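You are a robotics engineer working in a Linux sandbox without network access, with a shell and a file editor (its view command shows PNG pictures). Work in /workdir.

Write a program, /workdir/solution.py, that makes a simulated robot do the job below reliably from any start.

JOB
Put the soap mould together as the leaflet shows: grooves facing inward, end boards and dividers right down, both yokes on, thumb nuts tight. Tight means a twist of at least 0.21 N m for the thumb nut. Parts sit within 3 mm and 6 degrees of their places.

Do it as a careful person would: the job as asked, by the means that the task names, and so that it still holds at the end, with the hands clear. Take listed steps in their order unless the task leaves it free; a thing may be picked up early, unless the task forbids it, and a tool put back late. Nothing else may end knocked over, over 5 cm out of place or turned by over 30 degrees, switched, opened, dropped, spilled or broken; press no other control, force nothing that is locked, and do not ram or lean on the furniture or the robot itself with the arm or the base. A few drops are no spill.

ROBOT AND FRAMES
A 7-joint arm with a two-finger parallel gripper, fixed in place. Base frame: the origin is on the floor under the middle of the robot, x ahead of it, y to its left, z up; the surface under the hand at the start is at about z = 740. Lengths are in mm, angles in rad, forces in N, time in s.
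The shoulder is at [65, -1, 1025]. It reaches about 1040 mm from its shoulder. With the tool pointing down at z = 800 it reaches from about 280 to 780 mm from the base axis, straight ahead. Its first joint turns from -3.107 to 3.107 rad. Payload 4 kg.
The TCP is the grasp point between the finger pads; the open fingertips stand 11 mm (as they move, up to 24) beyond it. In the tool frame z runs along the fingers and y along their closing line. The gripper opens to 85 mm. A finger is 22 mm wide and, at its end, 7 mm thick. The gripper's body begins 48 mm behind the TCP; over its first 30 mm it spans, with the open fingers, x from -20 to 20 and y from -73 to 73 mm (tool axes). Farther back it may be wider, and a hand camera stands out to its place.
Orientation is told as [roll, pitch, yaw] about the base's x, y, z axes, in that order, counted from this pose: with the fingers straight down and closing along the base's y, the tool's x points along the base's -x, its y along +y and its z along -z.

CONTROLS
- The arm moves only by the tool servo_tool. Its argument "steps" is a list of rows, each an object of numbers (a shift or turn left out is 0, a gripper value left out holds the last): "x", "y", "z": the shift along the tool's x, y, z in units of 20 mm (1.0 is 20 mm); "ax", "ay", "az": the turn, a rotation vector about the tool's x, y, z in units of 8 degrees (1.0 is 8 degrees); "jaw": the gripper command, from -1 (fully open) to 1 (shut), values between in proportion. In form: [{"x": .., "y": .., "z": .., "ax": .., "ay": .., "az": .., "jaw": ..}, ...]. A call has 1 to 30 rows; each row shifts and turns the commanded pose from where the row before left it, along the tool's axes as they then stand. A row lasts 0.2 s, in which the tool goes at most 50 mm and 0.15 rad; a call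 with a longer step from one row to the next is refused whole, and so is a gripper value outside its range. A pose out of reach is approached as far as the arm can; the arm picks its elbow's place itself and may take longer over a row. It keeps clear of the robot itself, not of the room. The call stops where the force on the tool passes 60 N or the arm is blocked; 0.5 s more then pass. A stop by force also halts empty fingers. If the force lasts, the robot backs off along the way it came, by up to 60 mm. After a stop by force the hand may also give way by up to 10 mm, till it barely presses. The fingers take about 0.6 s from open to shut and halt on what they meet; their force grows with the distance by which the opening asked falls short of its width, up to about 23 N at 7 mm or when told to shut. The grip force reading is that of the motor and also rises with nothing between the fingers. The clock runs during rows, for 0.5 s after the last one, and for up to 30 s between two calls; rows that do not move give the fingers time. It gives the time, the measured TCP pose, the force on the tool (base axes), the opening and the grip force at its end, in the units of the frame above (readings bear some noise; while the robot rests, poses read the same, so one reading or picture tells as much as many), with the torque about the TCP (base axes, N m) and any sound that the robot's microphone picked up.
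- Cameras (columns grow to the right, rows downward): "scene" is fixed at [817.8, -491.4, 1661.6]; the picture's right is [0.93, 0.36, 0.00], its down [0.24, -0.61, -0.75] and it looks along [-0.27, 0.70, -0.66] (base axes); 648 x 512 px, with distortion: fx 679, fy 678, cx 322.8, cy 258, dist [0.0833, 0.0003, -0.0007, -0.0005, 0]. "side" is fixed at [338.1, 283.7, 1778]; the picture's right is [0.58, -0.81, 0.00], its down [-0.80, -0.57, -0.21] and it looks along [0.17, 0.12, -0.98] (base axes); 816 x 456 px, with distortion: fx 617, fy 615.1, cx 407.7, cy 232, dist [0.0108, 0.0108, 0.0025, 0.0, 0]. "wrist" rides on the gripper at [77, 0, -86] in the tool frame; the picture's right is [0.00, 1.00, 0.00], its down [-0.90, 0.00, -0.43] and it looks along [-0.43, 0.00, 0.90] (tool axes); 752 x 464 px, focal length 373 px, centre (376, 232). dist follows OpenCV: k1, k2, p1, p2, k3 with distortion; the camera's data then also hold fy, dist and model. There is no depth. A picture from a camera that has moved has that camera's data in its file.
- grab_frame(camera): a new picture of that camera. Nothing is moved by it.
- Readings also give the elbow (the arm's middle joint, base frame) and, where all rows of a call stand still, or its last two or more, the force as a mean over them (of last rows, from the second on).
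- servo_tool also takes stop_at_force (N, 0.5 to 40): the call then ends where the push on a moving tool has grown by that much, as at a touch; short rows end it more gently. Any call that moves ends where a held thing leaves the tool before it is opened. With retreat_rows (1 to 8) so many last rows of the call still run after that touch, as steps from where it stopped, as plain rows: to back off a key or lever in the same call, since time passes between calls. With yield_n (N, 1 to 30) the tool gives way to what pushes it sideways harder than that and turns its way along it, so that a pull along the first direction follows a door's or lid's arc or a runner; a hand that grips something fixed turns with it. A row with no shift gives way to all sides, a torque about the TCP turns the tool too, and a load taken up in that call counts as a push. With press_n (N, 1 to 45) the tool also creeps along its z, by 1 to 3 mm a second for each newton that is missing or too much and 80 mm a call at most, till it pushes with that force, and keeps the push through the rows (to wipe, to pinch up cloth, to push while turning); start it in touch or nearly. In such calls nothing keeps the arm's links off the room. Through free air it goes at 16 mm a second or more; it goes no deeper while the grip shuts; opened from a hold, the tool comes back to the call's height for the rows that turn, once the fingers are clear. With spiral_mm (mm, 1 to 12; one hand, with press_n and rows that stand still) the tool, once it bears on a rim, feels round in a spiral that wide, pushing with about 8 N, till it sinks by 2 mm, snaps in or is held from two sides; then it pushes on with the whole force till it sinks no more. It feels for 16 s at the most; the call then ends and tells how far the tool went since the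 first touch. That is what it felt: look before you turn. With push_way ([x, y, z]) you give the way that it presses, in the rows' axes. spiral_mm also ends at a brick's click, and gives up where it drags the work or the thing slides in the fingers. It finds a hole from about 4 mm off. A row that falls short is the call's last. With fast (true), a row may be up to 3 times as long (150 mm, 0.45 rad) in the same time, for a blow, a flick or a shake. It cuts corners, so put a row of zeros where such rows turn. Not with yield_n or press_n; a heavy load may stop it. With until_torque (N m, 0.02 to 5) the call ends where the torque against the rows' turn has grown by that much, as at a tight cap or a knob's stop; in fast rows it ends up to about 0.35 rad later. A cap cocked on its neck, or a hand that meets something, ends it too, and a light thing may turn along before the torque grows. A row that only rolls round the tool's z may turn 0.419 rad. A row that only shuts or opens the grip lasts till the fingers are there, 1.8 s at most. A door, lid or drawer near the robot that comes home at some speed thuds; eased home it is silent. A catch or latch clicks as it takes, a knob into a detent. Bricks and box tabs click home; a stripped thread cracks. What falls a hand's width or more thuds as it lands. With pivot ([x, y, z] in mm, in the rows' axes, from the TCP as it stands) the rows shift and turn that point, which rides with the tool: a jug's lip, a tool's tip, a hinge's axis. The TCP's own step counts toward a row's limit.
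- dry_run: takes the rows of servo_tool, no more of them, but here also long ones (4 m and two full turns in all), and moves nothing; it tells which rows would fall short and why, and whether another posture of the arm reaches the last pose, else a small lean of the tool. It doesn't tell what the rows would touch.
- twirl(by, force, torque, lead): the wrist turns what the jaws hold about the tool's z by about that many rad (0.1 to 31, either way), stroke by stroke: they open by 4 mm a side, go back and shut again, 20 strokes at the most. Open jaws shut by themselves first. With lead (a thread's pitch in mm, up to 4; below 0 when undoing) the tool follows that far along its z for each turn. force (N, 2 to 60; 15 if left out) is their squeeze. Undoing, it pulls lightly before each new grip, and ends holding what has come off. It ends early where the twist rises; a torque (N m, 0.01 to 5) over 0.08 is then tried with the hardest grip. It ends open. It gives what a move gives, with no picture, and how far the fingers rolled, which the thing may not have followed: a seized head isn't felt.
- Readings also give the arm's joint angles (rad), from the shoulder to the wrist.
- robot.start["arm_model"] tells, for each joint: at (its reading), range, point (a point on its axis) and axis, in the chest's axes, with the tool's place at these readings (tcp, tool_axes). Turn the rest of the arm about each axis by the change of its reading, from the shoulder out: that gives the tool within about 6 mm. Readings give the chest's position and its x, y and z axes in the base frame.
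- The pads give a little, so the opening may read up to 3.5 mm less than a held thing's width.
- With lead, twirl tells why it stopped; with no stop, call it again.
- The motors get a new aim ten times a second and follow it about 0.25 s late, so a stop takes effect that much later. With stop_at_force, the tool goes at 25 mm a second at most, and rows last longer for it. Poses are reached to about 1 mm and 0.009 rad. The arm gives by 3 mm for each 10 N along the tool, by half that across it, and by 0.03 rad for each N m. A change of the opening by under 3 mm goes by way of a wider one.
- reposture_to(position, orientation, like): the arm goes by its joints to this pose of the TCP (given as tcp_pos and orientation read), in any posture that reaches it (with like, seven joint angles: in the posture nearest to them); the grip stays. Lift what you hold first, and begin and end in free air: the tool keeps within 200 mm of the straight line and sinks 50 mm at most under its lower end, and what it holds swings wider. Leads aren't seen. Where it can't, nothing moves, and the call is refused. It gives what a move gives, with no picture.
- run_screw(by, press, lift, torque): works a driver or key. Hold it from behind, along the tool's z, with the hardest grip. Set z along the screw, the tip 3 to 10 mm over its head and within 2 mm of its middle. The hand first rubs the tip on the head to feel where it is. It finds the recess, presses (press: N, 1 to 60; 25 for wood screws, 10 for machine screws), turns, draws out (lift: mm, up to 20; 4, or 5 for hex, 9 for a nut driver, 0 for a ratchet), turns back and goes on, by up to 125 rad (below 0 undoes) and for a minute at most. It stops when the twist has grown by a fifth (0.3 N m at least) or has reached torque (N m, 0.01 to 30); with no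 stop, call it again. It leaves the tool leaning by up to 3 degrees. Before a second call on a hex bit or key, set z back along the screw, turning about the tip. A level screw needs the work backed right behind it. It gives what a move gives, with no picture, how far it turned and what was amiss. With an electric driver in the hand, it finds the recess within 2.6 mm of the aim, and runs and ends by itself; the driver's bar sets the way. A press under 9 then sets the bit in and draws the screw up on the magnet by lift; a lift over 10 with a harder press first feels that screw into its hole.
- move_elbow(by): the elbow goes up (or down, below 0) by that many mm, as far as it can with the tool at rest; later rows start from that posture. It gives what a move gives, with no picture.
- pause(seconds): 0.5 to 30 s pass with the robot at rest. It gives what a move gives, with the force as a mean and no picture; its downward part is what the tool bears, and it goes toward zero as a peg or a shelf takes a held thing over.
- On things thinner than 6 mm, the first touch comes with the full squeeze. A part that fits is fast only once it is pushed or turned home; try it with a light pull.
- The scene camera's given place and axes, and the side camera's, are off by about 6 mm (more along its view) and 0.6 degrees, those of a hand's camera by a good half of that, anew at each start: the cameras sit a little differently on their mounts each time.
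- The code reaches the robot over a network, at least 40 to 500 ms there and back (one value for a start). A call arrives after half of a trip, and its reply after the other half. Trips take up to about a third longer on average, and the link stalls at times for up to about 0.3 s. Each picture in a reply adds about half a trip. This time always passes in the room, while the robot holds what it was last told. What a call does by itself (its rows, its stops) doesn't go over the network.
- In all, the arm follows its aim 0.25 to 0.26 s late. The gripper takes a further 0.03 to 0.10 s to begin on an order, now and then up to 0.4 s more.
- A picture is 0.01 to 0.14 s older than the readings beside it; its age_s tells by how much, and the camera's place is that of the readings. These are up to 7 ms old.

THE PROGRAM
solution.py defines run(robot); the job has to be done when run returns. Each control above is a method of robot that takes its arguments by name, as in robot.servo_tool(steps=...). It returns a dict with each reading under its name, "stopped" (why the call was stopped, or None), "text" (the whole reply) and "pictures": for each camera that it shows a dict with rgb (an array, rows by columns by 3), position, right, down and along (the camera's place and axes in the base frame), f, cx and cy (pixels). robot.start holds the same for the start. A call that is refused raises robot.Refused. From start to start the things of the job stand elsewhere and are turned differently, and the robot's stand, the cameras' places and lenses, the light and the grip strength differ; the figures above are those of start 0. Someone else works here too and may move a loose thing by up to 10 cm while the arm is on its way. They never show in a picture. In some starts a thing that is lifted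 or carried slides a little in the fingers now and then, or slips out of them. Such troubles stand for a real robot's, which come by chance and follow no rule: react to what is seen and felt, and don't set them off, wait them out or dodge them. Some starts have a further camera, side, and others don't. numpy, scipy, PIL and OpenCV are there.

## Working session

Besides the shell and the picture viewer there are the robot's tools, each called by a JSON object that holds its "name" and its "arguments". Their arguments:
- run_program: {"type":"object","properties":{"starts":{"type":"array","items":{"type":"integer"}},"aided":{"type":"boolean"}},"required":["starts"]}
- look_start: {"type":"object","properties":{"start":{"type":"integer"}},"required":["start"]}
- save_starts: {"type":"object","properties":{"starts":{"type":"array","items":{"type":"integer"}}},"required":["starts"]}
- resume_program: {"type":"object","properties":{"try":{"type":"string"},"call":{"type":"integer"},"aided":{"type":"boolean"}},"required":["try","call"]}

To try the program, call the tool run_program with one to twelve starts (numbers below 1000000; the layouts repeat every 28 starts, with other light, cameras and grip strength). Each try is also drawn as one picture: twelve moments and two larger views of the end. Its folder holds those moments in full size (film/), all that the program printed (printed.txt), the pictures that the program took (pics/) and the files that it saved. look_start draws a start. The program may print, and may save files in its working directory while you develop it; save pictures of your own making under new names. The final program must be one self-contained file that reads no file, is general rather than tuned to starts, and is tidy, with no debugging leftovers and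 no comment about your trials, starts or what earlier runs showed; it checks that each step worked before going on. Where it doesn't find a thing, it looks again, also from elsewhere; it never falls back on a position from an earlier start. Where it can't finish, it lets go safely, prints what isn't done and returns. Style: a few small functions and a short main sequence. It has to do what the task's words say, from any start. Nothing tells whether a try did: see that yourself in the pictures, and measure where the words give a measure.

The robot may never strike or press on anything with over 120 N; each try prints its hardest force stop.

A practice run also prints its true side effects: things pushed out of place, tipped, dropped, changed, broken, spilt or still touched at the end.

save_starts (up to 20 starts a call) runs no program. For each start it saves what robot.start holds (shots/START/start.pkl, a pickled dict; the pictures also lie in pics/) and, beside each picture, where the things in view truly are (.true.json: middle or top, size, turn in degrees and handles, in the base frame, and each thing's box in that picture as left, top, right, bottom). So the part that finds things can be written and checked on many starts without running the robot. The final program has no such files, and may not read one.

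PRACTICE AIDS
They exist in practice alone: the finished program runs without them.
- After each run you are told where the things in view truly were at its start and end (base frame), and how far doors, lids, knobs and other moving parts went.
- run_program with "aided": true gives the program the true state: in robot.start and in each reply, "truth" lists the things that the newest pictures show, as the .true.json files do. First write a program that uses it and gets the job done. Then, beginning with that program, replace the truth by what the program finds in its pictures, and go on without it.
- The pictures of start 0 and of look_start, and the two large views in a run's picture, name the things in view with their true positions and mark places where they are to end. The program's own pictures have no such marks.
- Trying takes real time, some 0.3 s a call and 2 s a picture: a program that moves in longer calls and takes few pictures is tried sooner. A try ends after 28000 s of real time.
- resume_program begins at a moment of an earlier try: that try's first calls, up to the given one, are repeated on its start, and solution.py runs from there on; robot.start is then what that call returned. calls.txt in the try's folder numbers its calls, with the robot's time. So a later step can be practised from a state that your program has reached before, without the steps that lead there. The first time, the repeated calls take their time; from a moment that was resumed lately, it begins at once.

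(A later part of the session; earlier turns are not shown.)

```bash
cd /workdir && ls src dev && wc -l src/*.py && cat src/a_geometry.py src/b_shapes.py
```

```text
dev:
build.sh
dbg.py
drop.py
drops.py
ex1.py
ex2.py
ex3.py
ex4.py
ex5.py
ex6.py
ex7.py
ex8.py
full.py
g1.py
g2.py
g3.py
g4.py
geo.py
h1.py
h2.py
lib0.py
mont.py
pairs.py
rec.py
s1.py
s2.py
s3.py
s4.py
s5.py
s6.py
s7.py
s8.py
s9.py
t1.py
t2.py
t3.py
t4.py
t5.py
t6.py
v1.py
x1.py
x2.py
x2b.py

src:
a_geometry.py
b_shapes.py
c_vision.py
d_arm.py
e_find.py
f_handle.py
g_main.py
   74 src/a_geometry.py
  173 src/b_shapes.py
  211 src/c_vision.py
  153 src/d_arm.py
  192 src/e_find.py
  221 src/f_handle.py
  110 src/g_main.py
 1134 total
"""Put the soap mould together: sides, end boards, dividers, yokes, thumb nuts.

Parts are found by fitting edge models to the hand camera's pictures and set in by feel.
Lengths are in mm, angles in rad, forces in N. A pose is a 4 x 4 matrix in the base frame.
"""
import collections
import copy
import functools
import itertools

import cv2
import numpy as np
from numpy.linalg import inv, norm
from scipy.spatial.transform import Rotation

UP = np.array([0.0, 0.0, 1.0])
BENCH = 740.0                    # height of the bench top
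RACK = BENCH + 12                # height of the boards that hold the wooden parts
SLOT_Y, SLOT_DEPTH = 36.0, 8.0   # the mould's frame lies in the middle of the base's top face
END_X, DIVIDER_X, STUD_X = 64.1, 21.5, 90.0
STUD_TOP = 72.0
WALL = 55.0                      # height of sides, end boards and dividers
PITCH = 1.25                     # of the studs' thread


class Trouble(Exception):
    """A step did not work."""


# ---------------------------------------------------------------- poses

def pose(at=(0, 0, 0), turn=(0, 0, 0)):
    T = np.eye(4)
    T[:3, :3], T[:3, 3] = cv2.Rodrigues(np.array(turn, float))[0], at
    return T


def shift(x=0.0, y=0.0, z=0.0):
    return pose((x, y, z))


def spin(x=0.0, y=0.0, z=0.0):
    return pose(turn=(x, y, z))


def placed(T, at):
    """The attitude of T at another point."""
    return shift(*(np.asarray(at) - T[:3, 3])) @ T


def apply(T, points):
    return np.asarray(points, float) @ T[:3, :3].T + T[:3, 3]


def turn_of(T):
    return Rotation.from_matrix(T[:3, :3]).as_rotvec()


def heading(v):
    return np.arctan2(v[1], v[0])


def tilt_of(T):
    return np.arccos(np.clip(T[2, 2], -1, 1))


def wrap(angle):
    return (angle + np.pi) % (2 * np.pi) - np.pi


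def unit(v):
    return v / np.maximum(norm(v, axis=-1, keepdims=True), 1e-9)


# ---------------------------------------------------------------- models of the parts

def loop(corners):
    return list(zip(corners, corners[1:] + corners[:1]))


def oblong(x0, x1, y0, y1, z):
    return loop([(x0, y0, z), (x1, y0, z), (x1, y1, z), (x0, y1, z)])


def outline(length, width):
    return oblong(-length / 2, length / 2, -width / 2, width / 2, 0)


def ring(radius, z, sides=16, x=0.0):
    angles = np.arange(sides) * 2 * np.pi / sides
    return loop([(x + radius * np.cos(a), radius * np.sin(a), z) for a in angles])


def cage(lower, upper):
    """Two outlines and the edges between their corners."""
    return lower + upper + [(a[0], b[0]) for a, b in zip(lower, upper)]


def prism(outline, top):
    """The convex solid over an outline, as half-spaces (normals, offsets)."""
    a, b = np.array(outline, float).transpose(1, 0, 2)
    normals = unit(np.cross(b - a, UP))
    return np.vstack([normals, UP, -UP]), np.r_[(normals * a).sum(1), top, -a[0, 2]]


def block(x0, x1, y0, y1, z0, z1):
    return prism(oblong(x0, x1, y0, y1, z0), z1)


def dots(lines, step, least=1):
    """Points along the lines, and the lines' directions at them."""
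    points, ways = [], []
    for a, b in np.array(lines, float):
        count = max(least, round(norm(b - a) / step))
        points += [a + (b - a) * (i + 0.5) / count for i in range(count)]
        ways += [unit(b - a)] * count
    return np.array(points), np.array(ways)


class Shape:
    """A thing's edges and convex solids. Its frame lies in the middle of its top face, x along its length."""

    def __init__(self, name, size, lines, solids, step, pinch=0.0, folds=2, sure=0.6):
        self.name, self.size, self.lines, self.solids = name, np.array(size, float), lines, solids
        self.points, self.ways = dots(lines, step)
        self.middle = np.array([0, 0, -self.size[2] / 2])
        self.pinch = pinch                                                # how far under the top it is held
        self.sure = sure                                                  # the least score of a true fit
        self.alike = [spin(z=2 * np.pi * k / folds) for k in range(folds)]    # turns that leave it as it is

    def counting(self, counts):
        """The shape with each of its edge points counted so many times."""
        shape = copy.copy(self)
        shape.points, shape.ways = (np.repeat(a, counts, 0) for a in (self.points, self.ways))
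        return shape

    def top(self, T):
        """Only the edges of the faces that look upward at the pose T."""
        axis = np.argmax(np.abs(T[2, :3]))
        heights = self.points[:, axis] * np.sign(T[2, axis])
        return self.counting((heights > heights.max() - (7.5 if T[2, 2] < -0.7 else 0.5)) & (self.ways[:, axis] == 0))

    def crosswise(self, times):
        """The shape with more weight on the edges across its width."""
        return self.counting(np.where(np.abs(self.ways[:, 0]) < 0.9, times, 1))


def plate(name, width, pinch):
    """An end board or a divider. Its two lower corners are cut off."""
    corners = [(33.5, 0), (33.5, 2 - WALL), (31.5, -WALL), (-31.5, -WALL), (-33.5, 2 - WALL), (-33.5, 0)]
    lines = cage(*[loop([(x, y, z) for x, z in corners]) for y in (-width / 2, width / 2)])
    return Shape(name, (67, width, WALL), lines, [block(-33.5, 33.5, -width / 2, width / 2, -WALL, 0)], 1.5, pinch)


def rack(length, slots):
    """A board with two rows of slots, each slot given by its ends and its width."""
    lines = outline(length, 200)
    lines += [line for a, b, width in slots for y in (0, 55) for line in oblong(a, b, y - width / 2, y + width / 2, 0)]
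    return Shape("rack", (length, 200, 12), lines, [block(-length / 2, length / 2, -100, 100, -12, 0)], 4)


def mould_base():
    lines, solids = outline(250, 130), [block(-125, 125, -65, 65, -30, 0)]
    for sign in (-1, 1):
        lines += ring(3, STUD_TOP, 12, sign * STUD_X)
        solids.append(prism(ring(4, 0, 8, sign * STUD_X), STUD_TOP))
    return Shape("mould base", (250, 130, 30), lines, solids, 3)


def grooved_side():
    """The grooves face +y."""
    lines = cage(oblong(-105, 105, -6, 2, -WALL), oblong(-105, 105, -6, 2, 0))
    solids = [block(-105, 105, -6, 2, -WALL, 0)]
    cuts = [-105, -END_X - 4.4, -END_X + 4.4, -DIVIDER_X - 2.4, -DIVIDER_X + 2.4]
    cuts += [-x for x in cuts[::-1]]
    for a, b in zip(cuts[::2], cuts[1::2]):
        lines += oblong(a + 1.5, b - 1.5, 2, 6, 0)[1:] + [((a, 6, -WALL), (b, 6, -WALL))]
        lines += [((x, 6, -WALL), (x, 6, -4)) for x in (a, b)]
        solids += [block(a, b, 2, 6, -WALL, -3), block(a + 1.5, b - 1.5, 2, 6, -WALL, 0)]
    return Shape("grooved side", (210, 12, WALL), lines, solids, 2.5, pinch=20, folds=1)


def clamp_yoke():
    lines = oblong(-52, 52, -11, 11, 0) + oblong(-42.5, 42.5, -11, 11, -10) + ring(5, 0) + ring(5, -10)
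    solids = [block(-52, 52, -11, 11, -10, 0)]
    for a, b in ((-52, -45), (45, 52)):
        feet = oblong(a, b, -11, 11, -17)
        lines += feet + [(p, (*p[:2], 0 if abs(p[0]) == 52 else -10)) for p, _ in feet]
        solids.append(block(a, b, -11, 11, -17, -10))
    return Shape("clamp yoke", (104, 22, 17), lines, solids, 2, pinch=5, sure=0.57)


def thumb_nut():
    lines = cage(ring(14.6, -10.3, 10), ring(14.6, 0, 10)) + ring(4.5, 0) + ring(8, -15) + ring(4.5, -15)
    solids = [prism(ring(14.6, -10.3, 10), 0), prism(ring(8, -15), -10.3)]
    return Shape("thumb nut", (30, 28.5, 15), lines, solids, 1.5, pinch=5, folds=10, sure=0.52)


BASE, SIDE, YOKE, NUT = mould_base(), grooved_side(), clamp_yoke(), thumb_nut()
END, DIVIDER = plate("end board", 8, 7), plate("divider", 4, 18)
BOARDS = (SIDE, END, DIVIDER)
LONG_RACK, SQUARE_RACK = rack(250, [(-106, 106, 14)]), rack(200, [(-84.5, -15.5, 10), (15, 84, 6)])


def reach_of_tips(opening):
    """How far the fingertips stand beyond the TCP; they swing on links of 57 mm."""
    return np.sqrt(57.15 ** 2 - (opening / 2 - 5.4) ** 2) - 32.5


def finger_solids(opening):
    tip, y = reach_of_tips(opening), opening / 2
    boxes = [(12, y, y + 9, tip - 40, tip + 1), (20, y + 3, y + 36, -70, tip - 34)]
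    return [block(-x, x, *sorted((s * a, s * b)), z0, z1) for x, a, b, z0, z1 in boxes for s in (-1, 1)]


@functools.lru_cache(64)
def hand_points(opening):
    """Points on the outside of the fingers, the gripper and its camera, in the tool frame."""
    tip, y, wide = reach_of_tips(opening), opening / 2, 62 + opening / 8
    cuts = [(11, y, y + 7.5, tip - d) for d in (0, 4, 8)] + [(13, y, y + 12, tip - d) for d in range(14, 40, 5)]
    cuts += [(19, y, y + 26, tip - 48), (20, y, y + 34, tip - 60), (20, 0, wide, -65), (38, 0, wide, -90)]
    half = dots([line for x, a, b, z in cuts for line in oblong(-x, x, a, b, z)], 4)[0]
    half = np.vstack([half, [(x, b, tip) for x in (-11, 11) for b in (y, y + 7.5)]])
    camera = dots([((x, -48, -72), (x, 48, -72)) for x in np.linspace(50, 105, 11)], 5.5)[0]
    wrist = dots(ring(48, -150) + ring(50, -300), 10)[0]
    return np.vstack([half, half * [1, -1, 1], camera, wrist])


def clearance(points, things):
    """About how far each point stays from the bench and from the things (shape, pose)."""
    room = [points[:, 2] - BENCH]
    for shape, T in things:
        local = apply(inv(T), points)
        room += [(local @ normals.T - offsets).max(1) for normals, offsets in shape.solids]
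    return np.min(room, 0)


def hidden(points, eye, solids):
    """Which points the solids hide from the eye."""
    out = np.zeros(len(points), bool)
    for normals, offsets in solids:
        room, rate = offsets - 0.15 - points @ normals.T, (eye - points) @ normals.T
        t = room / np.where(np.abs(rate) < 1e-9, 1e-9, rate)
        out |= np.where(rate < 0, t, 0).max(1) < np.where(rate >= 0, t, 1).min(1)
    return out
```

```bash
cd /workdir && cat src/c_vision.py src/d_arm.py
```

```text
# ---------------------------------------------------------------- pictures

EYE = shift(76.8, 0, -86.7) @ spin(y=-0.4445) @ spin(z=np.pi / 2)    # the hand camera in the tool frame


class View:
    """A picture with its camera. `mount` corrects the camera's given pose."""

    def __init__(self, picture, mount=np.eye(4), opening=None):
        axes = np.array([picture["right"], picture["down"], picture["along"]]).T
        self.given = pose(picture["position"], Rotation.from_matrix(axes).as_rotvec())
        self.camera, self.tool = self.given @ mount, self.given @ inv(EYE)
        self.focus = np.array([picture["f"], picture.get("fy", picture["f"])])
        self.centre = np.array([picture["cx"], picture["cy"]])
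        self.bulge = picture.get("dist", [0.0])[0]
        self.fingers = [] if opening is None else finger_solids(opening)
        self.rgb = cv2.GaussianBlur(np.float32(picture["rgb"]), (0, 0), 0.7)
        self.slopes = slopes_of(self.rgb)

    def pixels(self, points):
        q = apply(inv(self.camera), points)
        xy = q[..., :2] / np.maximum(q[..., 2:], 1.0)
        return xy * (1 + self.bulge * (xy ** 2).sum(-1, keepdims=True)) * self.focus + self.centre

    def shows(self, points, things=(), margin=4):
        """Which points lie in the picture, clear of the fingers and of the things (shape, pose)."""
        uv = self.pixels(points)
        free = ((uv > margin) & (uv < np.array(self.rgb.shape[1::-1]) - margin)).all(1)
        for solids, T in [(self.fingers, self.tool)] + [(s.solids, T) for s, T in things]:
            free &= ~hidden(apply(inv(T), points), apply(inv(T), self.camera[:3, 3]), solids)
        return free

    def from_above(self, centre, radius, step, others=()):
        """The picture laid on the level plane through centre (columns: x, rows: y), and where it is valid."""
        ticks = np.arange(-radius, radius, step)
        grid = centre + np.stack([*np.meshgrid(ticks, ticks), np.zeros((len(ticks),) * 2)], -1)
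        coarse = grid[::4, ::4]
        valid = np.float32(self.shows(coarse.reshape(-1, 3), others)).reshape(coarse.shape[:2])
        valid = cv2.erode(cv2.resize(valid, grid.shape[:2]), np.ones((5, 5)))
        return sample(self.rgb, self.pixels(grid)), valid, grid


def sample(image, uv):
    return cv2.remap(image, np.float32(uv), None, cv2.INTER_LINEAR, borderMode=cv2.BORDER_REPLICATE)


def slopes_of(image, blur=0.0):
    image = cv2.GaussianBlur(image, (0, 0), blur) if blur else image
    return [cv2.Sobel(image, cv2.CV_32F, *d, scale=1 / 8) for d in ((1, 0), (0, 1))]


def clearness(contrast, half):
    """From 0 to 1, with 0.5 at the contrast `half`."""
    square = np.maximum(contrast, 0) ** 2
    return square / (square + half ** 2)


def match_edges(view, points, ways, reach):
    """For each model point: the edge's normal in the picture, the px to the likeliest edge, its clearness."""
    uv = view.pixels(points)
    along = unit(view.pixels(points + 0.1 * ways) - uv)[:, None]
    normal = along[..., ::-1] * [-1, 1]
    offsets = np.arange(-2 * reach - 3.5, 2 * reach + 3.6, 0.5)
    spots = uv[:, None] + offsets[:, None] * normal
    gx, gy = (sum(sample(g, spots + k * along) for k in (-1, 1)) / 2 for g in view.slopes)
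    slope, askew = (norm(gx * n[..., :1] + gy * n[..., 1:], axis=-1) for n in (normal, along))
    a, b, c = slope[:, 5:-7], slope[:, 6:-6], slope[:, 7:-5]
    where = offsets[6:-6] + 0.25 * np.clip((a - c) / np.minimum(a - 2 * b + c, -1e-6), -1, 1)
    rise = b - np.maximum(np.minimum(slope[:, :-12], slope[:, 12:]), askew[:, 6:-6])    # shadows are soft
    strength = clearness(rise / (sample(view.rgb, spots[:, 6:-6]).mean(-1) + 25), 0.025) * (b >= a) * (b > c)
    best = np.arange(len(uv)), np.argmax(strength * b ** 0.3 * np.exp(-0.5 * (where / reach) ** 2), 1)
    return normal[:, 0], where[best], strength[best]


def visible_edges(shape, T, view, others, floor):
    points = apply(T, shape.points)
    keep = view.shows(points, [(shape, T), *others]) & (points[:, 2] > floor)
    keep &= norm(np.cross(shape.ways @ T[:3, :3].T, unit(points - view.camera[:3, 3])), axis=1) > 0.2
    return shape.points[keep], shape.ways[keep]


def fit(shape, T, views, slack, reaches=(4, 2.5, 1.5, 1), others=(), floor=0.0, calibrate=False):
    """Refine the pose T until the shape's edges lie on those in the views.

    slack is how far (3 shifts, 3 turns, in the part's frame) the truth may lie from T. With calibrate the
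    camera's mount is refined too. Gives the pose and the share of the visible edges that were found."""
    prior = np.diag(1 / np.r_[slack, [4, 4, 4, 0.01, 0.01, 0.01] if calibrate else [1e-6] * 6] ** 2)
    total = np.zeros(12)
    for reach in np.repeat(reaches, 2):
        lhs, rhs, found, across = prior.copy(), -prior @ total, [], []
        for view in views:
            points, ways = visible_edges(shape, T, view, others, floor)
            if len(points) < 5:
                continue
            normal, gap, strength = match_edges(view, apply(T, points), ways @ T[:3, :3].T, reach)
            to_camera = inv(view.camera) @ T
            q = apply(to_camera, points)
            g = np.c_[normal, -(normal * q[:, :2]).sum(1) / q[:, 2]] * view.focus[0] / q[:, 2:]
            h = g @ to_camera[:3, :3]
            rows = np.c_[h, np.cross(points, h), -g, -np.cross(q, g)]
            weight = strength / (1 + (1.5 * gap / reach) ** 2) ** 2 / reach ** 2
            lhs, rhs = lhs + rows.T * weight @ rows, rhs + rows.T @ (weight * gap)
            found.append(strength * np.exp(-0.5 * (gap / max(1.0, 0.6 * reach)) ** 2))
            across.append(np.abs(ways[:, 0]) < 0.9)
        if not found:
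            return T, 0.0
        step = np.linalg.solve(lhs, rhs)
        total, T = total + step, T @ pose(step[:3], step[3:6])
        for view in views if calibrate else ():
            view.camera = view.camera @ pose(step[6:9], step[9:])
    found, across = np.concatenate(found), np.concatenate(across)
    return T, np.sqrt(found.sum() / (len(found) + 15) * found[across].sum() / (across.sum() + 4))


def edge_maps(image):
    """For each of 16 directions, how clearly an edge runs that way through the image's points."""
    (gx, gy), soft = slopes_of(np.log(image + 12)), slopes_of(np.log(image + 12), 3)
    steep = np.sqrt((gx * gx + gy * gy).sum(-1)) + 1e-6
    sharp = clearness(steep - 1.3 * np.sqrt(np.square(soft).sum((0, -1))), 0.035)
    angles = np.float32(np.arange(16) * np.pi / 16)
    return [sharp * (norm(gy * np.cos(a) - gx * np.sin(a), axis=-1) / steep) ** 12 for a in angles]


def outline_search(view, centre, lines, count, step=1.0, others=(), yaws=(0, np.pi)):
    """The likeliest level poses of a flat outline round about the centre and at its height."""
    image, valid, grid = view.from_above(centre, 220, step, others)
    points, ways = dots(lines, 4 * step, least=7)
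    pad, size = int(norm(points, axis=1).max() / step) + 2, len(grid)
    maps = [np.pad(cv2.GaussianBlur(strength, (0, 0), 0.7) * valid + 0.2 * (1 - valid), pad, constant_values=0.2)
            for strength in edge_maps(image)]
    hits = []
    for yaw in np.arange(*yaws, 1.6 / pad):
        cells = np.round(apply(spin(z=yaw), points)[:, :2] / step).astype(int) + pad
        kinds = np.round((heading(ways.T) + yaw) * 16 / np.pi).astype(int) % 16
        votes = np.zeros((size, size), np.float32)
        for (x, y), kind in zip(cells, kinds):
            votes += maps[kind][y:y + size, x:x + size]
        peaks = np.argwhere(votes >= np.maximum(cv2.dilate(votes, np.ones((7, 7))), 0.3 * len(points)))
        peaks = peaks[np.argsort(-votes[tuple(peaks.T)])[:count]]
        hits += [(votes[i, j], grid[i, j], yaw) for i, j in peaks]
    poses = []
    for _, at, yaw in sorted(hits, key=lambda hit: -hit[0]):
        if all(norm(at - T[:3, 3]) > 6 * step or abs(np.sin(yaw - heading(T[:, 0]))) > 0.2 for T in poses):
            poses.append(pose(at, (0, 0, yaw)))
            if len(poses) == count:
                break
    return poses


def straight_edges(view):
    """The straight edges in the picture, each as the two rays to its ends."""
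    ends = cv2.createLineSegmentDetector().detect(np.uint8(np.sqrt(view.rgb[..., 0] * 255)))[0].reshape(-1, 2, 2)
    ends = ends[norm(ends[:, 0] - ends[:, 1], axis=1) > 25]
    return np.dstack([(ends - view.centre) / view.focus, np.ones((len(ends), 2))]) @ view.camera[:3, :3].T


def lines_in_space(views):
    """The lines that arise where each edge in one view is taken for each edge in another."""
    lines = []
    for (a, rays), (b, others) in itertools.permutations([(view, straight_edges(view)) for view in views], 2):
        normals = np.cross(others[:, 0], others[:, 1])
        depths = normals @ (b.camera - a.camera)[:3, 3] / (rays @ normals.T + 1e-9)
        lines += [(a.camera[:3, 3] + rays[:, :, None] * depths[..., None]).swapaxes(1, 2).reshape(-1, 2, 3)]
    return np.vstack(lines)


def support(view, maps, lines):
    """How well each of the lines lies on edges in the view."""
    a, b = np.moveaxis(view.pixels(lines), -2, 0)
    kinds = np.round(np.arctan2((b - a)[..., 1], (b - a)[..., 0]) * 16 / np.pi).astype(int) % 16
    spots = [np.clip(np.round(a + s * (b - a)), 0, np.array(maps.shape[:0:-1]) - 1).astype(int)
             for s in np.linspace(0.07, 0.93, 7)]
    return np.mean([maps[kinds, uv[..., 1], uv[..., 0]] for uv in spots], 0)


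def boxes_on(line, size):
    """Poses of a box, framed in its middle, with one of its long or upright edges on the line."""
    way = line[1] - line[0]
    along = spin(z=heading(way)) @ spin(y=-np.arcsin(unit(way)[2]))
    rolls = np.array([along @ spin(x=roll) for roll in np.arange(72) * np.pi / 36])
    anchors = [(end, turn @ shift(*size / 2 * corner)) for end, sign in enumerate((1, -1)) for y in (-1, 1)
               for turn, corner in ((np.eye(4), (sign, y, 1)), (spin(y=np.pi / 2), (1, y, sign)))]
    return np.vstack([shift(*line[end]) @ rolls @ anchor for end, anchor in anchors])


def box_search(views, size, allowed, count):
    """The likeliest poses of a box that lies anyhow. `allowed` tells at which points it may be."""
    maps = [np.array([cv2.GaussianBlur(cv2.dilate(m, np.ones((3, 3))), (0, 0), 1.5) for m in edge_maps(view.rgb)])
            for view in views]
    lines = lines_in_space(views)
    lengths = norm(lines[:, 0] - lines[:, 1], axis=1)
    lines = lines[(lengths > 22) & (lengths < size[0] + 8)]
    lines = lines[allowed(lines[:, 0]) & allowed(lines[:, 1])]
    votes = np.prod([0.1 + support(view, m, lines) for view, m in zip(views, maps)], 0)
    x, y, z = size / 2
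    edges = np.array([edge for edge in cage(oblong(-x, x, -y, y, -z), oblong(-x, x, -y, y, z))
                      if norm(np.subtract(*edge)) > 15])
    hits = []
    for line in lines[np.argsort(-votes)[:150]]:
        poses = boxes_on(line, size)
        there = np.einsum("pij,enj->peni", poses[:, :3, :3], edges) + poses[:, None, None, :3, 3]
        votes = np.prod([support(view, m, there).mean(1) for view, m in zip(views, maps)], 0)
        votes *= there[..., 2].min((1, 2)) > BENCH - 6
        hits.append((votes.max(), poses[votes.argmax()]))
    poses = []
    for _, T in sorted(hits, key=lambda hit: -hit[0]):
        if all(norm((T - other)[:3, 3]) > 3 for other in poses):
            poses.append(T)
    return poses[:count]


# ---------------------------------------------------------------- the arm

SHOULDER = np.array([60.0, 0.0, 1025.0])
UPPER_ARM, FOREARM, WRIST = 420.8, 314.4, 309.5
STRETCH = 722.0                  # from the shoulder to the wrist at most
DOWN = spin(y=np.pi)             # the tool's attitude at orientation [0, 0, 0]
CLEAR = BENCH + 115              # the mould and its parts are lower than this


def hand_pose(at, side, lean=0.0):
    """Fingers down at a point, the camera toward the heading `side`, the wrist leaning away from it."""
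    return pose(at, (0, 0, side + np.pi)) @ DOWN @ spin(y=lean)


def bearing(at):
    return heading(np.asarray(at)[:2] - SHOULDER[:2])


def stretch_and_bend(T):
    """The distance from the shoulder to the wrist, and the wrist's bend with the elbow up."""
    arm = T[:3, 3] - WRIST * T[:3, 2] - SHOULDER
    stretch = norm(arm)
    cos = np.clip((stretch ** 2 + FOREARM ** 2 - UPPER_ARM ** 2) / (2 * FOREARM * stretch), -1, 1)
    forearm = cos * arm / stretch - np.sqrt(1 - cos ** 2) * unit(UP - arm[2] * arm / stretch ** 2)
    return stretch, np.arccos(np.clip(forearm @ T[:3, 2], -1, 1))


def within_reach(T):
    """T, drawn toward the robot as far as need be."""
    while stretch_and_bend(T)[0] > STRETCH and norm((T[:3, 3] - SHOULDER)[:2]) > 300:
        T = shift(*(3 * unit((SHOULDER - T[:3, 3]) * [1, 1, 0]))) @ T
    return T


def swing_and_roll(T):
    """The tool's lean from straight down, and its camera's heading counted from straight away from the robot."""
    axis = np.array([T[1, 2], -T[0, 2], 0])
    swing = unit(axis) * np.arctan2(norm(axis), -T[2, 2])
    return swing, wrap(heading(spin(*-swing) @ T[:, 0]) - bearing(T[:3, 3]))


def strain(T):
    """How awkward a pose of the tool is for the arm; infinite where it can't be had."""
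    (swing, roll), (stretch, bend) = swing_and_roll(T), stretch_and_bend(shift(z=30) @ T)
    if stretch > STRETCH or not 0.3 < bend < 1.95 or abs(roll) > 2.5 or norm(swing) > 1.05:
        return np.inf
    return 5 * swing @ swing + 0.15 * roll ** 2 + max(0.0, stretch + 20 - STRETCH) / 20


def path_to(start, goal, stride, last_joint):
    """Poses along a straight line, eased at both ends. The camera never swings past the last joint's stop."""
    (swing0, roll0), (swing1, roll1) = swing_and_roll(start), swing_and_roll(goal)
    roll0 = last_joint + wrap(roll0 - last_joint)
    roll1 = roll0 + wrap(roll1 - roll0) if abs(roll1) > 2.7 else roll1
    way, side = goal[:3, 3] - start[:3, 3], bearing(start[:3, 3]) + roll0
    roll = wrap(bearing(goal[:3, 3]) - bearing(start[:3, 3])) + roll1 - roll0
    count = int(max(norm(way) / stride, (abs(roll) + norm(swing1 - swing0)) / min(0.13, stride / 100))) + 1
    shares = np.r_[0.3, 0.7, np.ones(count - 1), 0.7, 0.3] if count > 1 else np.ones(1)
    return [pose(start[:3, 3] + s * way, swing0 + s * (swing1 - swing0)) @ hand_pose((0, 0, 0), side + s * roll)
            for s in np.cumsum(shares) / shares.sum()]


def row_of(step):
    values = np.r_[step[:3, 3] / 20, turn_of(step) / np.radians(8)]
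    return dict(zip(("x", "y", "z", "ax", "ay", "az"), map(float, values)))


def apart(A, B):
    """The distance and the angle between two poses."""
    return norm((A - B)[:3, 3]), norm(turn_of(inv(A) @ B))


class Arm:
    """The robot, with its last reading, its commanded pose, its camera's mount and what it holds."""

    def __init__(self, robot):
        self.robot, self.mount = robot, np.eye(4)
        self.load, self.held, self.grip_width = None, np.eye(4), 0.0    # held: the load's pose in the tool frame
        self.take(robot.start)
        self.aim = self.tool

    def take(self, reading):
        self.reading, self.opening = reading, reading["gripper_width"]
        self.tool = pose(reading["tcp_pos"], Rotation.from_euler("xyz", reading["orientation"]).as_rotvec()) @ DOWN

    def call(self, control, aim=None, **arguments):
        """Use one of the robot's controls. Tells whether the tool came to the aim."""
        try:
            self.take(getattr(self.robot, control)(**arguments))
        except self.robot.Refused as refusal:
            raise Trouble("%s was refused: %s" % (control, refusal))
        arrived = aim is not None and not self.reading["stopped"] and np.less(apart(aim, self.tool), (5, 0.04)).all()
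        error = inv(aim) @ self.tool if arrived else None
        self.aim = aim @ pose(0.4 * error[:3, 3], 0.4 * turn_of(error)) if arrived else self.tool
        if self.load and (self.opening < self.grip_width - 2.5 or "left the tool" in str(self.reading["stopped"])):
            name, self.load = self.load.name, None
            raise Trouble("the %s slipped out of the fingers" % name)
        return arrived

    def follow(self, way, **options):
        rows = [row_of(inv(a) @ b) for a, b in zip([self.aim] + way, way)]
        return self.call("servo_tool", None if "press_n" in options else way[-1], steps=rows, **options)

    def move(self, goal, stride=45.0, **options):
        """Go straight to the goal. Tells whether the arm went the whole way."""
        way = path_to(self.aim, goal, stride, self.reading["joint angles"][6]) + [goal]
        return all(self.follow(way[first:first + 30], **options) for first in range(0, len(way), 30))

    def settle(self, goal):
        """Go to a goal nearby and take out what the arm is off by."""
        for _ in range(3):
            self.move(goal, 10)
            if np.less(apart(self.tool, goal), (0.7, 0.008)).all():
                break

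    def grip(self, opening):
        """Set the opening, letting go of any load; 0 shuts with all the force."""
        self.load = None
        self.call("servo_tool", self.aim, steps=[{"jaw": float(np.clip(1 - opening / 42.5, -1, 1))}])

    def lifted(self, T):
        """T, raised till the hand and its load are clear of everything on the bench."""
        points = [hand_points(self.opening)] + ([apply(self.held, self.load.points)] if self.load else [])
        return shift(z=max(0.0, CLEAR - apply(T, np.vstack(points))[:, 2].min())) @ T

    def travel(self, goal):
        """Go up, across and down to the goal."""
        way = [within_reach(self.lifted(T)) for T in (self.aim, goal)] + [goal]
        for leg, T in enumerate(way):
            if np.greater(apart(self.aim, T), (1.5, 0.02)).any() and not self.move(T):
                if self.reading["stopped"] or not (self.move(T, 25) or apart(self.tool, T)[0] < 30):
                    raise Trouble("the arm did not get where it was sent (%s)" % self.reading["stopped"])
            if leg == 1 and abs(self.reading["joint angles"][2]) > 0.7:
                self.call("move_elbow", by=300)

    def view(self):
        picture = self.robot.grab_frame(camera="wrist")["pictures"]["wrist"]
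        return View(picture, self.mount, self.opening)

    def look(self, target, distance, side, lean=0.0):
        """Take a picture of the target from that far or more, with the camera toward the heading `side`."""
        side = bearing(target) + np.clip(wrap(side - bearing(target)), -2.3, 2.3)
        for lean in np.arange(lean, 0.6, 0.1):
            T = hand_pose((0, 0, 0), side, lean)
            sight = (T @ EYE)[:3, :3] @ unit(np.array([0, -0.1, 1]))
            T = shift(*(target - (T @ EYE)[:3, 3] - distance * sight)) @ T
            T = shift(*(sight * (self.lifted(T) - T)[2, 3] / sight[2])) @ T
            if norm(within_reach(T) - T) < 30 or abs(wrap(side - bearing(target))) > 1.2:
                break
        self.travel(within_reach(T))
        return self.view()
```

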